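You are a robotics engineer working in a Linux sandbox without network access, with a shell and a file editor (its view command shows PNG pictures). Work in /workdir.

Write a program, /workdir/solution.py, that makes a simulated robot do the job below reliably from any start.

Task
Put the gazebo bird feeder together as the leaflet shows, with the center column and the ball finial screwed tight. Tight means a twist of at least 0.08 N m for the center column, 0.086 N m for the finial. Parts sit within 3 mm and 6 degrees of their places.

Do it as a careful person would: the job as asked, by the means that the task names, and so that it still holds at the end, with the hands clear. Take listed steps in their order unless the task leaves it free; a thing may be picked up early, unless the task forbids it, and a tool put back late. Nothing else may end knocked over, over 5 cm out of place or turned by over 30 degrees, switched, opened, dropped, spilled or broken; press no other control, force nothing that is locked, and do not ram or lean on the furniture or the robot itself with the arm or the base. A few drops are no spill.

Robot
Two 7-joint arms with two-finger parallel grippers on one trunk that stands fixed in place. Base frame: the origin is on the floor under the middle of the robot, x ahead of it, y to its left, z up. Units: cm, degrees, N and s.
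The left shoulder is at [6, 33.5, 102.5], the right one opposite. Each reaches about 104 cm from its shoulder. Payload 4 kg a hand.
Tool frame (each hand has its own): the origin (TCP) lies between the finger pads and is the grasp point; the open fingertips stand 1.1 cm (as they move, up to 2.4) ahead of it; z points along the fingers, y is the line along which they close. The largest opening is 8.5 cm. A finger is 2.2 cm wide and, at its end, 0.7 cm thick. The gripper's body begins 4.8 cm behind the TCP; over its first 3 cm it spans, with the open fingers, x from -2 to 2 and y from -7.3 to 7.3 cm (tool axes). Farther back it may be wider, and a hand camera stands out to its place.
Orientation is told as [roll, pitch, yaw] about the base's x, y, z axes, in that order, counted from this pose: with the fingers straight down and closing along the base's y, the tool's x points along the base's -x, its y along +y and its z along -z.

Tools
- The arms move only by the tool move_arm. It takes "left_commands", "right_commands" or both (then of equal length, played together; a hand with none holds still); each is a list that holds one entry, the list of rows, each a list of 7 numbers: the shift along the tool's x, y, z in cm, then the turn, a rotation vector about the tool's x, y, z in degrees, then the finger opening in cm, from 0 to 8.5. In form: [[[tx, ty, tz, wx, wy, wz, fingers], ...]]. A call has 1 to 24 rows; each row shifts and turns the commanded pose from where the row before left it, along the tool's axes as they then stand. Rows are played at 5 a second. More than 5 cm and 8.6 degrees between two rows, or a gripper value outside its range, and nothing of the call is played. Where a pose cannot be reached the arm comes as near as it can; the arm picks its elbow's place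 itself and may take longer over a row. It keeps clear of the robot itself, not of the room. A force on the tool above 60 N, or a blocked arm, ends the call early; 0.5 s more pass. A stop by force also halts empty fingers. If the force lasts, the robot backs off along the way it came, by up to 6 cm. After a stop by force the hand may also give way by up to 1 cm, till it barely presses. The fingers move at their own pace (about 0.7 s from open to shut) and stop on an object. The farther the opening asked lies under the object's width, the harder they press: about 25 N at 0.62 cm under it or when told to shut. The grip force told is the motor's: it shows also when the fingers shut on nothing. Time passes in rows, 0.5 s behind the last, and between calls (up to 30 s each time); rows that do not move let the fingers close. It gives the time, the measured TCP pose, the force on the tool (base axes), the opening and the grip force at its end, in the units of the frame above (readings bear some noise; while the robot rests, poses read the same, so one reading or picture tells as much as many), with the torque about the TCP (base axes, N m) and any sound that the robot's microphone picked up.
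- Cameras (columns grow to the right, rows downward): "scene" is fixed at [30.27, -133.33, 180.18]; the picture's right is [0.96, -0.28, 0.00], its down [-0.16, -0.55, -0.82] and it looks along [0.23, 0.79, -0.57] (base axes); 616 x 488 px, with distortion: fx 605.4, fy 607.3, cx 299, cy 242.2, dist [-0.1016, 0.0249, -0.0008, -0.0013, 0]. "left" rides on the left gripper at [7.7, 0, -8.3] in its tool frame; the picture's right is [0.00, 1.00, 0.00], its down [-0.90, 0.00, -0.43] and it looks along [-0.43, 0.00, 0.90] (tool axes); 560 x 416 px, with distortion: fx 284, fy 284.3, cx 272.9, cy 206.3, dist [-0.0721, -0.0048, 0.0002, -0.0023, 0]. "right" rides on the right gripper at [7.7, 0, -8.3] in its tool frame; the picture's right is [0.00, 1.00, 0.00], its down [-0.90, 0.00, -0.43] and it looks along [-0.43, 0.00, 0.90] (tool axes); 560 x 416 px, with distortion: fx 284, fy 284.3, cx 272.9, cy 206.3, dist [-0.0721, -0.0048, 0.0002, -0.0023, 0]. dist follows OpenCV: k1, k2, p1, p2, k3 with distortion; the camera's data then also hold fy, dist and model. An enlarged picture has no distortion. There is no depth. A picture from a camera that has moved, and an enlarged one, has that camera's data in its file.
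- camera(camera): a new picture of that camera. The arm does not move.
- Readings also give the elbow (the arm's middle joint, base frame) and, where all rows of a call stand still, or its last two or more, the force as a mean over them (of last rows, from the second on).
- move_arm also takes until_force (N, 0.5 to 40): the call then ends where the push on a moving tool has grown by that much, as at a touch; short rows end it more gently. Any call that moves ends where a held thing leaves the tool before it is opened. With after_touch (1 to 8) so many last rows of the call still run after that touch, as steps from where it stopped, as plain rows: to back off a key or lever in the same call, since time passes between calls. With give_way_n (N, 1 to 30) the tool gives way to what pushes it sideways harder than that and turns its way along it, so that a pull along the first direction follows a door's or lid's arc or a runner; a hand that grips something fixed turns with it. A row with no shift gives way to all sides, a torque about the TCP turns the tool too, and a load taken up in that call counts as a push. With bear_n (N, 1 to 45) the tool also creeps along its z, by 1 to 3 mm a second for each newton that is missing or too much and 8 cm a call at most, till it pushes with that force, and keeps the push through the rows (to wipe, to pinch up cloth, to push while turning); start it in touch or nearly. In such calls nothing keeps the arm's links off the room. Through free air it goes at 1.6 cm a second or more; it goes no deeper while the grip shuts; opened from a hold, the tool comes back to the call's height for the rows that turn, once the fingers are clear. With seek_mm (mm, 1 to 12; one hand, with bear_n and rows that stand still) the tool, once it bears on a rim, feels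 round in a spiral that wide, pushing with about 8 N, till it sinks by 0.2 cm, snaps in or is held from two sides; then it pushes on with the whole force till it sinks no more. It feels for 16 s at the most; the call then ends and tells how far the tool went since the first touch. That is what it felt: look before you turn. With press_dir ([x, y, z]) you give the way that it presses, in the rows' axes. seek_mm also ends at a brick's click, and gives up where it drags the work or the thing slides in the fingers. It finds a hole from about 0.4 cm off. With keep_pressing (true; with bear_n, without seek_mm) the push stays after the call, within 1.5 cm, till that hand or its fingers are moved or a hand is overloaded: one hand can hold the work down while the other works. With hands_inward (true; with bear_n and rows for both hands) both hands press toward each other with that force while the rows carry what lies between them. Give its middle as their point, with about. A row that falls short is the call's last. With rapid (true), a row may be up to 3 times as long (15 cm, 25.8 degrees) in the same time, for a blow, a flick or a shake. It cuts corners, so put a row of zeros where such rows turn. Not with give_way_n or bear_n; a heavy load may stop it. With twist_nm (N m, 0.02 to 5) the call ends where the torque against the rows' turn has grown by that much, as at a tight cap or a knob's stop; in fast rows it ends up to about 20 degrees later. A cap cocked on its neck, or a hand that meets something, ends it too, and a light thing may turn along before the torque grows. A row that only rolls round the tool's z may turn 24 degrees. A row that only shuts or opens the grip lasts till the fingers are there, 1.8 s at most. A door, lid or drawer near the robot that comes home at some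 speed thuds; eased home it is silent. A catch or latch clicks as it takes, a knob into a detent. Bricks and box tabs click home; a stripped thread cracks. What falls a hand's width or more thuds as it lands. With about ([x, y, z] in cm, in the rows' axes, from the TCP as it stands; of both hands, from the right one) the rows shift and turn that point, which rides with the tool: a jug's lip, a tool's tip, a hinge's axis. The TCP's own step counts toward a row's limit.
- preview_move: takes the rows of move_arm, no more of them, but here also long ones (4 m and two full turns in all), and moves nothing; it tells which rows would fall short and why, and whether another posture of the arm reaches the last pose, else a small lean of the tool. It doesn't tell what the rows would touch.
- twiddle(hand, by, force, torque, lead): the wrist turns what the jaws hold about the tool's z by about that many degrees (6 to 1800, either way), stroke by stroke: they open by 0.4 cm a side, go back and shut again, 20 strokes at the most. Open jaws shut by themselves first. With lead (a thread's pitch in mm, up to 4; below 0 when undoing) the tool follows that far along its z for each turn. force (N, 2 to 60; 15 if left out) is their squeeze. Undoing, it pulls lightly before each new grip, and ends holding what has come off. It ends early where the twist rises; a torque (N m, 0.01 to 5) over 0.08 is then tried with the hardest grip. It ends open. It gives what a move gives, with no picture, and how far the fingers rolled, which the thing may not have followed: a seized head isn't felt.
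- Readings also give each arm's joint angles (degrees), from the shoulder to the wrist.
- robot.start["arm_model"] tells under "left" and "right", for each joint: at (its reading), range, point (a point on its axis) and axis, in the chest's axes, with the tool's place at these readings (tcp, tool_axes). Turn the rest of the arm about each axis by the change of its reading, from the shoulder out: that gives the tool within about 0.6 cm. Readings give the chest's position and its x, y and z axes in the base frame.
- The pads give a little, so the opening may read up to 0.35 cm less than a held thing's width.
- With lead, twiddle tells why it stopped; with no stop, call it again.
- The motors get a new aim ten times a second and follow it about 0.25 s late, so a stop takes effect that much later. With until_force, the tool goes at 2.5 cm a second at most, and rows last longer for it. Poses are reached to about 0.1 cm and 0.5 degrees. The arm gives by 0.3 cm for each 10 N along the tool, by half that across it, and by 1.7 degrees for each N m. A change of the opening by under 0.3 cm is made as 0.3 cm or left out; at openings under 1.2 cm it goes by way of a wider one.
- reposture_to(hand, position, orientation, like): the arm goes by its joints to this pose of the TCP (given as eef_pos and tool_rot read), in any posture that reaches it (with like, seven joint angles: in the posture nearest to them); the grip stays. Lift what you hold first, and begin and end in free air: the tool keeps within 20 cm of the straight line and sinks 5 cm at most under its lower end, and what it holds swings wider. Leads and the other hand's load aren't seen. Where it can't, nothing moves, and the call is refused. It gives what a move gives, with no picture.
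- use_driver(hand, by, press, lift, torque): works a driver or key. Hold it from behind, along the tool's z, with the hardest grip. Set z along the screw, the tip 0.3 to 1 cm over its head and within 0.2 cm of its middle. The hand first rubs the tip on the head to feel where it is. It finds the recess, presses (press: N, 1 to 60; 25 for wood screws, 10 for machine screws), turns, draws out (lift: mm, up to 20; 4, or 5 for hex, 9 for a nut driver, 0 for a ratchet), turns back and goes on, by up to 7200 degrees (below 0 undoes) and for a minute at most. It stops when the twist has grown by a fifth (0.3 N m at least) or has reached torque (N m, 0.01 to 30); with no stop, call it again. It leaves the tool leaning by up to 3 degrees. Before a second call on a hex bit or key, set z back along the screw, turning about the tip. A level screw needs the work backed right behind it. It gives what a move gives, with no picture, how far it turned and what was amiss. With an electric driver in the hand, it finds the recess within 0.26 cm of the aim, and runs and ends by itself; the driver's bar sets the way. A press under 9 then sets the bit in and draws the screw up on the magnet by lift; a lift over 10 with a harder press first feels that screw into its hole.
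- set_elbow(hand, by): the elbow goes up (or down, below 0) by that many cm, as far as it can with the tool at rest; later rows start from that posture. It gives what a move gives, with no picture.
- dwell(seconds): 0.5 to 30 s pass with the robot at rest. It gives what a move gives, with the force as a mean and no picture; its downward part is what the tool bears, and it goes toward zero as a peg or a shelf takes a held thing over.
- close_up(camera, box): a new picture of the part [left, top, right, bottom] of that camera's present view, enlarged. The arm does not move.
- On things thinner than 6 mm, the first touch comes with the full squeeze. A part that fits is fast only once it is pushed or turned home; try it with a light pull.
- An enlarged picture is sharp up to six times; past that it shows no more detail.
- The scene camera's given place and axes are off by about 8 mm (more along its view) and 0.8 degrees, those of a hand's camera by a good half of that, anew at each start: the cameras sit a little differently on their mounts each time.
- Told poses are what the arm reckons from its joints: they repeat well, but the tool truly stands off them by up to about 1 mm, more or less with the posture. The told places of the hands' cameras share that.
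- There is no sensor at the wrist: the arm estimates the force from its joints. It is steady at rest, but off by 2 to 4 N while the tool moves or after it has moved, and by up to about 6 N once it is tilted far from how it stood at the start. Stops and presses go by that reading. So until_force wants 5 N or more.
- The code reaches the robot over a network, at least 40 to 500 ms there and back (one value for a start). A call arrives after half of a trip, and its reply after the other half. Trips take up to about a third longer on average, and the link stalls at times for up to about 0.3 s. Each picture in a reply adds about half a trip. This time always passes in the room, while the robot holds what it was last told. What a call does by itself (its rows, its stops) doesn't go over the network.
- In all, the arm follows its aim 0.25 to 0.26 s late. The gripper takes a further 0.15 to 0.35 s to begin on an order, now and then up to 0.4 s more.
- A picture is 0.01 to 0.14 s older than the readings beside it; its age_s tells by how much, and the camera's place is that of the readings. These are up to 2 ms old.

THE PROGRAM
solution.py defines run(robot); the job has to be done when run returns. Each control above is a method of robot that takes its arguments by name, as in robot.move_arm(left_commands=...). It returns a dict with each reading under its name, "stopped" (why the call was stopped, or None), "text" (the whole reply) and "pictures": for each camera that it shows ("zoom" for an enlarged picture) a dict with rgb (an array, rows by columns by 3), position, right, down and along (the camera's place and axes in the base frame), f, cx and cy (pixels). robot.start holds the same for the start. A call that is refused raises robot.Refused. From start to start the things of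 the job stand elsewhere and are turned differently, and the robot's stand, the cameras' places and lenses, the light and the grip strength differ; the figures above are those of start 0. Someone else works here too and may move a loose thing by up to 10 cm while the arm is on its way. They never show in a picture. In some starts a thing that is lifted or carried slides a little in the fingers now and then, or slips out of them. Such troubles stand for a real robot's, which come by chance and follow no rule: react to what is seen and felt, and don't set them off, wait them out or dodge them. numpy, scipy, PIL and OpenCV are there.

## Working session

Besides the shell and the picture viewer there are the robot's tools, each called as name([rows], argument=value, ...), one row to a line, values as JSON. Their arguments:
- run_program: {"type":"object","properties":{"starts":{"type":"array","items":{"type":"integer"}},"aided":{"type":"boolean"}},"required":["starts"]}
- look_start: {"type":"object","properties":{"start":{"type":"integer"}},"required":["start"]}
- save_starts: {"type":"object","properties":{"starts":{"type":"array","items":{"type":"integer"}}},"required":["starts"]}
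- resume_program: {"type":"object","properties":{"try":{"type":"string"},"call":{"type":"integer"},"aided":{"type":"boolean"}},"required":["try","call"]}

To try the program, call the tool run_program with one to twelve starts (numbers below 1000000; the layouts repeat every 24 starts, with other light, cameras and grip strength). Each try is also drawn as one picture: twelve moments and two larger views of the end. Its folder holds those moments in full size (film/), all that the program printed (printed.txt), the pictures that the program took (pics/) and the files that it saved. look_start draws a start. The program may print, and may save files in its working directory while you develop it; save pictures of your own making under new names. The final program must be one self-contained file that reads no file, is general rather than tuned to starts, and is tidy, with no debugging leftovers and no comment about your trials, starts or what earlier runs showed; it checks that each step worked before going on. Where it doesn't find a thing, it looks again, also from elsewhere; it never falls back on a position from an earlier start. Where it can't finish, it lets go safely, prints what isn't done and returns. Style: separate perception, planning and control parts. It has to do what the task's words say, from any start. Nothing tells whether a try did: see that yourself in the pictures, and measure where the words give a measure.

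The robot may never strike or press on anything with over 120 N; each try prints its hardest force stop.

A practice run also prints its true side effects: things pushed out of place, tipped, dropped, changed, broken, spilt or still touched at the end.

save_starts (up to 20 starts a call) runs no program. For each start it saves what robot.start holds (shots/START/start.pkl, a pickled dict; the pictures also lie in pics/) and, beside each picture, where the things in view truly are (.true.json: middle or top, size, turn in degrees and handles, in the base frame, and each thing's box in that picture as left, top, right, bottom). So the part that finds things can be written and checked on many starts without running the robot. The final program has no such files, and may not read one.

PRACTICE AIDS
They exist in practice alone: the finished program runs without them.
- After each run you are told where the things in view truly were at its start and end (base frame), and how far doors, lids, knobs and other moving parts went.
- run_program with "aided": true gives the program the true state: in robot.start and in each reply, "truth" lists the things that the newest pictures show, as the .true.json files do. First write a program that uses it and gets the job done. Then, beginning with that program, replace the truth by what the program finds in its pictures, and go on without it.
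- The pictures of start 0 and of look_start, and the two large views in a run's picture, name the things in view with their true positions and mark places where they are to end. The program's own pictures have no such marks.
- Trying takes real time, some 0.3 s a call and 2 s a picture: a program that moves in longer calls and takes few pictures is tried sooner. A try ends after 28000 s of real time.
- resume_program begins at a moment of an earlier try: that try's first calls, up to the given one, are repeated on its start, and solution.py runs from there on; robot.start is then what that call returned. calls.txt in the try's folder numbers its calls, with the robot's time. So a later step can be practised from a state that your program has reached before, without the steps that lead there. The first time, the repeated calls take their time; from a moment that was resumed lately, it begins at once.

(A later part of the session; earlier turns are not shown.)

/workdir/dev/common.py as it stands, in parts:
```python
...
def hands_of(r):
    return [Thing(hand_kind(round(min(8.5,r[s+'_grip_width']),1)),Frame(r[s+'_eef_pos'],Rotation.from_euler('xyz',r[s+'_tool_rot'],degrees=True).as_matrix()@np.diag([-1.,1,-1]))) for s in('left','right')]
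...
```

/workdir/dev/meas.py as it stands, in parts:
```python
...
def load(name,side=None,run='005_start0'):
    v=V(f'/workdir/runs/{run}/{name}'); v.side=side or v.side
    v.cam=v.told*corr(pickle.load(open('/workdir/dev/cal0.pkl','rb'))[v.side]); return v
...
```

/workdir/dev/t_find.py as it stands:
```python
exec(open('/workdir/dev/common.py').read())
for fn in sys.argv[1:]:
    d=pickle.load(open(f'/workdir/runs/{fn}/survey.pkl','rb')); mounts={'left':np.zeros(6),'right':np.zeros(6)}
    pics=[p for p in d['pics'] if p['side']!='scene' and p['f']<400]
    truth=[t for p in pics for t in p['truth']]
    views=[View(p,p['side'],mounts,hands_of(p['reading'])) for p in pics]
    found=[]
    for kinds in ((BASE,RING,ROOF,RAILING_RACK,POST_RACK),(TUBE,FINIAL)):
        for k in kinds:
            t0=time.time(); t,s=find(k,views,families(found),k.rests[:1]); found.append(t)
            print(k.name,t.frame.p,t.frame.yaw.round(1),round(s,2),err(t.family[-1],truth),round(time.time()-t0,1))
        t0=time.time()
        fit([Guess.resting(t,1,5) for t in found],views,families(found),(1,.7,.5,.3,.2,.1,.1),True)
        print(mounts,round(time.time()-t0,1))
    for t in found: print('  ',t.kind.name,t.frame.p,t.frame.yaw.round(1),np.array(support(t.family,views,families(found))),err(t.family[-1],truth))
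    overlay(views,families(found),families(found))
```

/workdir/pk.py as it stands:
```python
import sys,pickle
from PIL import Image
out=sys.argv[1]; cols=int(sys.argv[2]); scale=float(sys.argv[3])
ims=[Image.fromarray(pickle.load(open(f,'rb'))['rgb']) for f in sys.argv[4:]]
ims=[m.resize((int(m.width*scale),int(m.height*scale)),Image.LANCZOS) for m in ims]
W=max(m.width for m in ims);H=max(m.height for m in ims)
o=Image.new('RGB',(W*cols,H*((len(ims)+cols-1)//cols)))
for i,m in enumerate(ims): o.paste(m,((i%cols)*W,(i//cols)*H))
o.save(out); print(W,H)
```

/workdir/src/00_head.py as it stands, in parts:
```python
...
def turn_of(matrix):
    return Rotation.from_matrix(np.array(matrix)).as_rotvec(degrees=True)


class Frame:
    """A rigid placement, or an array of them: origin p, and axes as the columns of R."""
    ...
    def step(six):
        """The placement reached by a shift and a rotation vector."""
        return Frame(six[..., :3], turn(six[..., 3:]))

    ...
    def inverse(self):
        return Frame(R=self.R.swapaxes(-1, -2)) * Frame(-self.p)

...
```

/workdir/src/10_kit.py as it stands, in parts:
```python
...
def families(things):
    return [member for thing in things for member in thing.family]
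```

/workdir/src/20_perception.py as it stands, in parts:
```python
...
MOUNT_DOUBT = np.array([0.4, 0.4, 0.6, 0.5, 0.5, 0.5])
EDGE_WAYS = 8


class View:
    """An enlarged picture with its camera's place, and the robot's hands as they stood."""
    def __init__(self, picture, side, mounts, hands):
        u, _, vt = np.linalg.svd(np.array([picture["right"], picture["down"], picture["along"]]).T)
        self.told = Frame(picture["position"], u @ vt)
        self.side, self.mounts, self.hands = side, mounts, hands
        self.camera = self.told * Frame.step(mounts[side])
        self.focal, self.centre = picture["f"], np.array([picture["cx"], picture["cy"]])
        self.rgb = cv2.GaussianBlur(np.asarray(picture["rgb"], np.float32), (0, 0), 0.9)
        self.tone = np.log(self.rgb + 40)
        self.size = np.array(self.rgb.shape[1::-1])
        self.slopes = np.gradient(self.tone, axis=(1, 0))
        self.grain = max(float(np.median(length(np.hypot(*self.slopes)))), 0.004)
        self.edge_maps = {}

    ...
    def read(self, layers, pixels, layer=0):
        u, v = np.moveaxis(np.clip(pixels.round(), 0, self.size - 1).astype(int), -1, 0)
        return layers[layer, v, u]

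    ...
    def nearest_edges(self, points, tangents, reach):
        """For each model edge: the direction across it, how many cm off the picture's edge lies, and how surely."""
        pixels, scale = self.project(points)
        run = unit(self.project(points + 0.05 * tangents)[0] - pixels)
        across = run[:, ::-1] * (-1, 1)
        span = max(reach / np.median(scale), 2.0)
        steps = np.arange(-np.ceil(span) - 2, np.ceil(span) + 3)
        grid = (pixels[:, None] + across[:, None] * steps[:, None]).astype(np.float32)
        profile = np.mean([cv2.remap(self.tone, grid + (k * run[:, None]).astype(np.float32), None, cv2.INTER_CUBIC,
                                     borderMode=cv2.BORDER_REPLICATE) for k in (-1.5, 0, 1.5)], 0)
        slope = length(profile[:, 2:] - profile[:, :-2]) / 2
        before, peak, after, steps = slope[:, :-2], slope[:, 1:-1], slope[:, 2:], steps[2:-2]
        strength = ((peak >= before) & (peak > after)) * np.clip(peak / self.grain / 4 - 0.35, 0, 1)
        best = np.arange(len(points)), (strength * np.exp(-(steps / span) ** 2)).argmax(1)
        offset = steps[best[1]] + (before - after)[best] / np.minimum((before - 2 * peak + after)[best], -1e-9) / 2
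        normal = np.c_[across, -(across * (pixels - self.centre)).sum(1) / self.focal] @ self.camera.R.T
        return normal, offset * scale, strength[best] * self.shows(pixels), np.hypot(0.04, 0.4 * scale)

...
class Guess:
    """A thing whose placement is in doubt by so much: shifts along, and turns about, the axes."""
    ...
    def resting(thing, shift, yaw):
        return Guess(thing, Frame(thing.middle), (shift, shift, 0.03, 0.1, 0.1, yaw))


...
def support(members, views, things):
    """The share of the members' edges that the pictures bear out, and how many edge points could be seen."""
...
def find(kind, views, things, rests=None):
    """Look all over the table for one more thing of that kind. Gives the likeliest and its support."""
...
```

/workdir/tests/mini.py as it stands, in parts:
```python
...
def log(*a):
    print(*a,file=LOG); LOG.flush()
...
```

View /workdir/m1.png

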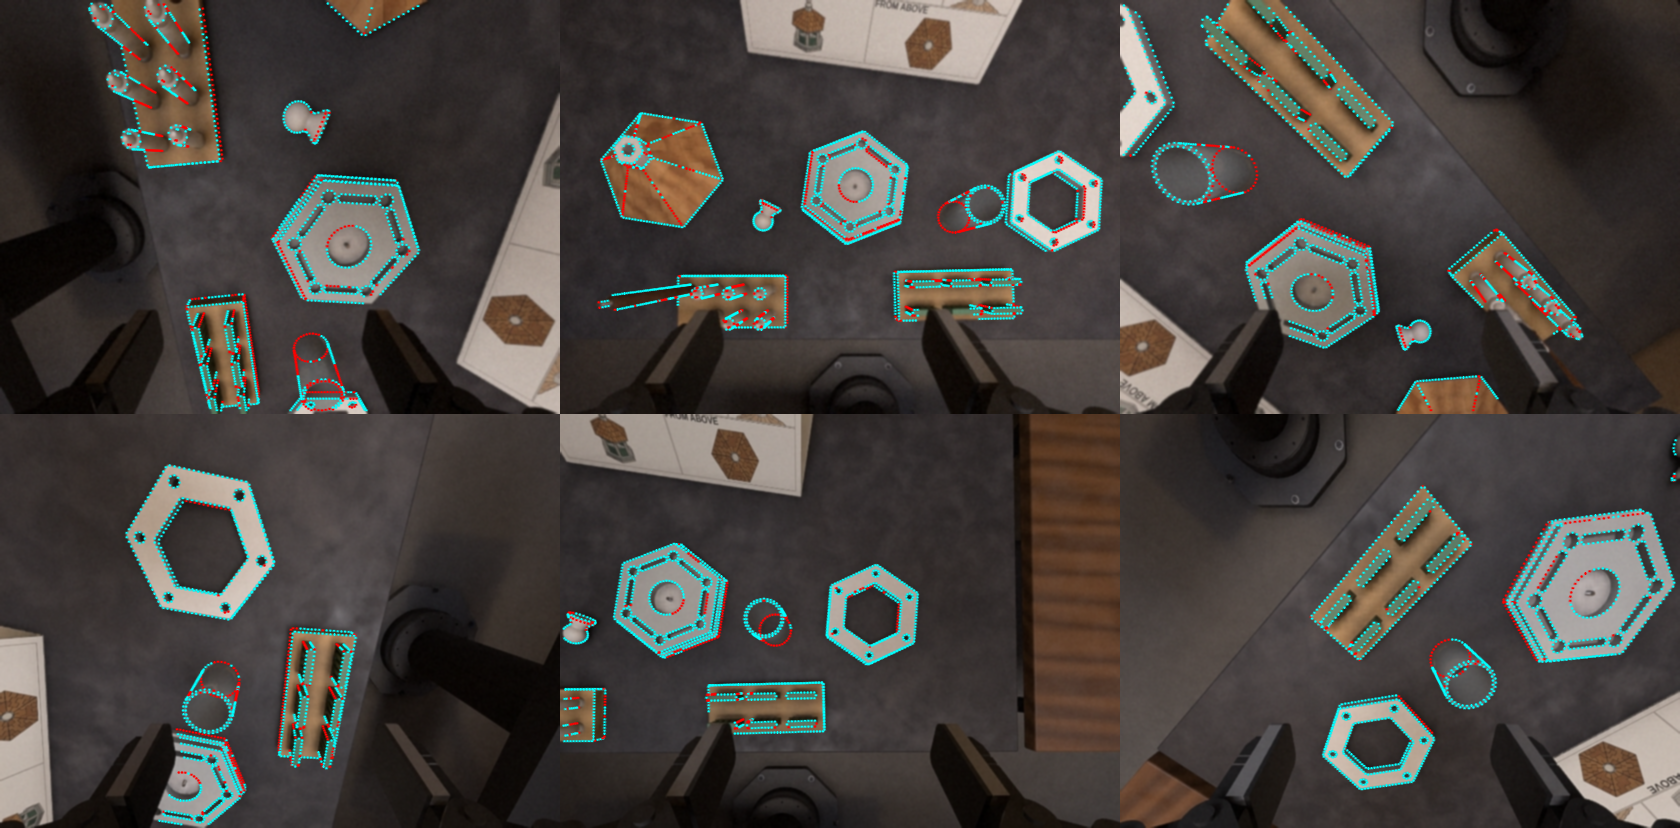

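```bash
cd /workdir && python3 - <<'EOF'
import re
s=open('src/20_perception.py').read()
s=s.replace("""        self.tone = np.log(self.rgb + 40)
""","")
s=s.replace("np.gradient(self.tone, axis=(1, 0))","np.gradient(np.log(self.rgb + DARK), axis=(1, 0))")
s=s.replace("EDGE_WAYS = 8\n","EDGE_WAYS = 8\nDARK = 40\n")
s=s.replace("cv2.remap(self.tone,","cv2.remap(self.rgb,")
s=s.replace("""        strength = ((peak >= before) & (peak > after)) * np.clip(peak / self.grain / 4 - 0.35, 0, 1)
""","""        contrast = peak / (profile[:, 2:-2].mean(2) + DARK)
        strength = ((peak >= before) & (peak > after)) * np.clip(contrast / self.grain / 4 - 0.35, 0, 1)
""")
open('src/20_perception.py','w').write(s)
EOF
python3 dev/t_find.py 012_start0 012_start3 012_start11 011_start9 | grep -v '^[a-z]'
```

```text
{'left': array([ 0.29, -0.18, -0.42,  0.04,  0.49,  0.19]), 'right': array([ 0.2 , -0.37, -0.21, -0.45,  0.03, -0.02])} 0.8
{'left': array([ 0.29, -0.17, -0.46,  0.05,  0.51,  0.22]), 'right': array([ 0.21, -0.35, -0.24, -0.44,  0.02, -0.01])} 1.1
   base [74.72 -1.31 73.94] -3.7 [   0.84 2868.  ] [ 0.02 -0.01  0.28]
   eave ring [ 76.91 -27.22  74.  ] 36.6 [   0.91 1234.  ] [ 0.11 -0.02 -0.37]
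   roof [73.42 36.1  73.96] 31.8 [  0.73 693.  ] [ 0.02 -0.   -0.17]
   railing rack [ 57.77 -16.84  73.98] 94.0 [   0.81 1800.  ] [ 0.04 -0.11  0.04]
   post rack [55.94 18.75 74.01] -98.1 [   0.68 1888.  ] [ 0.01 -0.1   0.  ]
   seed tube [74.19 13.49 73.91] -5.3 [  0.79 835.  ] [ 0.09 -0.01  0.  ]
   finial [53.35  0.54 75.83] 41.0 [  0.64 358.  ] None
{'left': array([ 0.27, -0.14,  1.6 , -0.03, -0.13,  0.26]), 'right': array([ 0.05,  0.04, -0.14,  0.03,  0.33,  0.15])} 0.9
{'left': array([ 0.27, -0.13,  1.58, -0.02, -0.13,  0.29]), 'right': array([ 0.05,  0.05, -0.16,  0.05,  0.32,  0.17])} 1.1
   base [68.16  0.22 73.93] 25.7 [   0.86 3070.  ] [ 0.06  0.02 -0.33]
   eave ring [ 77.82 -33.68  73.95] 40.7 [  0.89 916.  ] [ 0.02 -0.08 -0.27]
   roof [76.5  24.53 74.04] 1.4 [   0.75 1236.  ] [ 0.1   0.03 -0.56]
   railing rack [ 55.38 -25.05  73.96] 81.6 [   0.81 1360.  ] [ 0.01  0.   -0.41]
   post rack [58.27 24.56 74.05] -96.0 [   0.8 1567. ] [-0.   -0.04  0.  ]
   seed tube [ 84.09 -17.6   73.95] -4.3 [  0.74 595.  ] [0.09 0.   0.  ]
   finial [50.83 -3.67 75.8 ] 68.0 [  0.7 338. ] None
{'left': array([ 0.12, -0.05, -0.52,  0.18, -0.  , -0.15]), 'right': array([ 0.18, -0.12,  0.52,  0.  , -0.39,  0.51])} 0.8
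{'left': array([ 0.09, -0.02, -0.54,  0.22,  0.09, -0.68]), 'right': array([-0.16, -0.31,  0.42,  0.06, -0.28, -0.05])} 1.0
   base [74.45  7.81 73.95] 5.1 [   0.84 2876.  ] [-0.05  0.01  0.14]
   eave ring [ 77.71 -33.73  74.04] 23.6 [  0.85 942.  ] [0.11 0.07 0.58]
   roof [76.88 36.75 73.96] -0.1 [  0.74 634.  ] [-0.02  0.05 -0.07]
   railing rack [ 56.12 -19.68  74.03] 99.0 [   0.75 1658.  ] [ 0.08 -0.    0.01]
   post rack [55.43 26.6  74.  ] -93.6 [   0.77 1457.  ] [-0.05 -0.02  0.  ]
   seed tube [76.84 -7.9  73.93] -2.6 [  0.74 811.  ] [0.14 0.1  0.  ]
   finial [55.54  4.85 75.84] 62.8 [  0.67 384.  ] None
{'left': array([ 0.15,  0.43, -0.13,  0.  ,  0.01,  0.09]), 'right': array([ 0.  ,  0.19,  0.42,  0.18,  0.33, -0.19])} 1.0
{'left': array([ 0.16,  0.42, -0.16, -0.02,  0.  ,  0.1 ]), 'right': array([ 0.02,  0.17,  0.41,  0.15,  0.31, -0.17])} 1.3
   base [79.93 -5.23 73.94] -1.5 [   0.82 3379.  ] [0.03 0.07 0.5 ]
   eave ring [ 78.86 -41.78  73.96] 8.0 [   0.89 1483.  ] [0.06 0.12 0.04]
   roof [68.57 32.08 74.12] 11.5 [   0.71 1556.  ] [-0.03 -0.02 -0.54]
   railing rack [ 61.59 -28.92  73.95] 95.0 [   0.76 1855.  ] [ 0.05 -0.03  0.01]
   post rack [59.04  3.8  74.06] -82.5 [   0.74 1913.  ] [-0.    0.01  0.  ]
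   seed tube [ 73.87 -21.84  73.97] 3.7 [  0.73 822.  ] [0.17 0.06 0.  ]
   finial [ 60.96 -11.04  75.82] 127.7 [  0.75 361.  ] None
```

```bash
cd /workdir && cat > dev/t_cal.py <<'EOF'
exec(open('/workdir/dev/common.py').read())
for fn in sys.argv[1:]:
    d=pickle.load(open(f'/workdir/runs/{fn}/survey.pkl','rb')); mounts={'left':np.zeros(6),'right':np.zeros(6)}
    pics=[p for p in d['pics'] if p['side']!='scene' and p['f']<400]
    views=[View(p,p['side'],mounts,hands_of(p['reading'])) for p in pics]
    found=[]
    for k in (BASE,RING,ROOF,RAILING_RACK,POST_RACK): found.append(find(k,views,families(found),k.rests[:1])[0])
    for i in range(4):
        fit([Guess.resting(t,1,5) for t in found],views,families(found),(1,.7,.5,.3,.2,.1,.1),True)
        print(mounts,np.array([support(families(found),[v],[])[0] for v in views]))
        print('   ',np.array([abs(np.r_[(d:=(v.told*Frame.step(mounts[v.side])).inverse()*v.camera).p,turn_of(d.R)]).max() for v in views]))
EOF
python3 dev/t_cal.py 012_start11 012_start3
```

```text
{'left': array([ 0.11, -0.05, -0.52,  0.18,  0.02, -0.2 ]), 'right': array([ 0.16, -0.03,  0.57,  0.17, -0.37,  0.45])} [0.74 0.8  0.83 0.72 0.82 0.32]
    [0.05 0.05 0.06 0.17 0.12 0.14]
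{'left': array([ 0.08, -0.03, -0.5 ,  0.21,  0.09, -0.68]), 'right': array([-0.15, -0.29,  0.47,  0.09, -0.3 , -0.05])} [0.75 0.8  0.82 0.73 0.83 0.84]
    [0.02 0.02 0.02 0.05 0.09 0.03]
{'left': array([ 0.09, -0.03, -0.51,  0.22,  0.09, -0.68]), 'right': array([-0.15, -0.29,  0.46,  0.08, -0.29, -0.05])} [0.75 0.8  0.82 0.73 0.83 0.84]
    [0.02 0.02 0.02 0.05 0.08 0.03]
{'left': array([ 0.09, -0.02, -0.51,  0.22,  0.08, -0.67]), 'right': array([-0.15, -0.29,  0.46,  0.08, -0.29, -0.04])} [0.75 0.8  0.83 0.73 0.83 0.84]
    [0.02 0.02 0.03 0.05 0.08 0.03]
{'left': array([ 0.26, -0.15,  1.61, -0.04, -0.12,  0.27]), 'right': array([ 0.04,  0.04, -0.13,  0.04,  0.33,  0.15])} [0.78 0.79 0.81 0.83 0.86 0.88]
    [0.03 0.05 0.05 0.05 0.05 0.03]
{'left': array([ 0.27, -0.14,  1.61, -0.02, -0.13,  0.29]), 'right': array([ 0.05,  0.04, -0.13,  0.05,  0.32,  0.18])} [0.78 0.79 0.81 0.83 0.86 0.88]
    [0.04 0.04 0.05 0.04 0.05 0.03]
{'left': array([ 0.27, -0.13,  1.6 , -0.01, -0.13,  0.3 ]), 'right': array([ 0.05,  0.05, -0.13,  0.05,  0.32,  0.18])} [0.78 0.79 0.81 0.83 0.86 0.88]
    [0.04 0.04 0.05 0.04 0.05 0.03]
{'left': array([ 0.28, -0.13,  1.6 , -0.01, -0.14,  0.3 ]), 'right': array([ 0.05,  0.05, -0.13,  0.06,  0.32,  0.18])} [0.78 0.79 0.82 0.83 0.86 0.88]
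    [0.04 0.04 0.05 0.04 0.05 0.03]
```

```bash
cd /workdir && head -16 tests/t1.py; grep -n ' r \[' runs/005_start0/log.txt | head -8 | cut -c1-170; python3 pk.py m1.png 3 1.0 runs/005_start0/grip_l0*.pkl
```

```text
def run(robot):
    L,R=Mini(robot,'left'),Mini(robot,'right')
    B=np.array([74.7,-1.3,76.6])
    L.go(tool_frame((50,35,112),0,0))
    R.go(tool_frame((55,-10,105),0,0))
    # pictures of the right gripper
    L.go(tool_frame((55,14,108),-90,100)); 
    for g in (8.5,4.0,1.6):
        R.go(g=g); L.snap('grip',(55,-10,111),12)
    R.go(tool_frame((55,-10,105),90,0))
    for g in (1.6,4.0,8.5):
        R.go(g=g); L.snap('grip',(55,-10,109),8)
    L.go(tool_frame((50,35,112),0,0))
    for az,tilt,p in [(25,25,(68,-4,95)),(120,10,(66,-10,92)),(-60,10,(62,3,92)),(170,-15,(62,-3,90)),(25,50,(62,-7,86))]:
        R.go(tool_frame(p,az,tilt)); R.snap('base',B,10.5)
    for az,tilt,p in [(25,25,(52,-2,84)),(100,25,(54,-3,84)),(60,70,(48,-9,86))]:
2: r [ 55.02  -9.96 104.94] [ 0.2 -0.1 -0.2] err [ 0.02  0.04 -0.06] F [0.6, -0.9, -0.6] T [0.18, 0.31, -0.04] g 8.51 0.1 q [ 20  34 -11  60   6  87 -29] None 10.4 
4: r [ 54.99 -10.01 104.98] [-0.2 -0.  -0.2] err [-0.01 -0.01 -0.02] F [-0.2, 0.3, 0.9] T [-0.04, 0.26, 0.0] g 8.51 0.1 q [ 20  33 -11  60   6  87 -29] None 15.6 
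5: r [ 54.99 -10.01 104.98] [-0.2 -0.  -0.2] err [-0.01 -0.01 -0.02] F [-0.3, 0.5, 0.9] T [-0.07, 0.25, 0.0] g 4.03 0.1 q [ 20  33 -11  60   6  87 -29] None 17.3 
6: r [ 54.98 -10.01 104.98] [-0.2 -0.  -0.2] err [-0.02 -0.01 -0.02] F [-0.4, 0.3, 0.8] T [-0.03, 0.25, 0.0] g 1.55 0.1 q [ 20  33 -11  60   6  87 -29] None 18.7 
7: r [ 55.    -9.97 105.  ] [89.9  0.1 -0.3] err [0.   0.03 0.  ] F [0.3, -1.8, -0.6] T [0.2, 0.16, -0.04] g 1.55 0.1 q [ 10  36 -32  60  18  88  53] None 21.8 
8: r [ 54.98  -9.96 105.01] [89.9  0.1 -0.3] err [-0.02  0.04  0.01] F [-0.1, -0.8, 0.0] T [0.11, 0.05, -0.14] g 1.55 0.0 q [ 10  36 -32  60  18  88  53] None 22.6 
9: r [ 54.98  -9.96 105.01] [89.9  0.1 -0.3] err [-0.02  0.04  0.01] F [-0.3, -0.9, -0.1] T [0.12, 0.03, -0.14] g 4.03 0.0 q [ 10  36 -32  60  18  88  53] None 24.0 
10: r [ 54.98  -9.96 105.01] [89.9  0.1 -0.3] err [-0.02  0.04  0.01] F [-0.3, -0.8, -0.1] T [0.1, 0.04, -0.14] g 8.47 0.1 q [ 10  36 -32  60  18  88  53] None 25.9 
560 414
```

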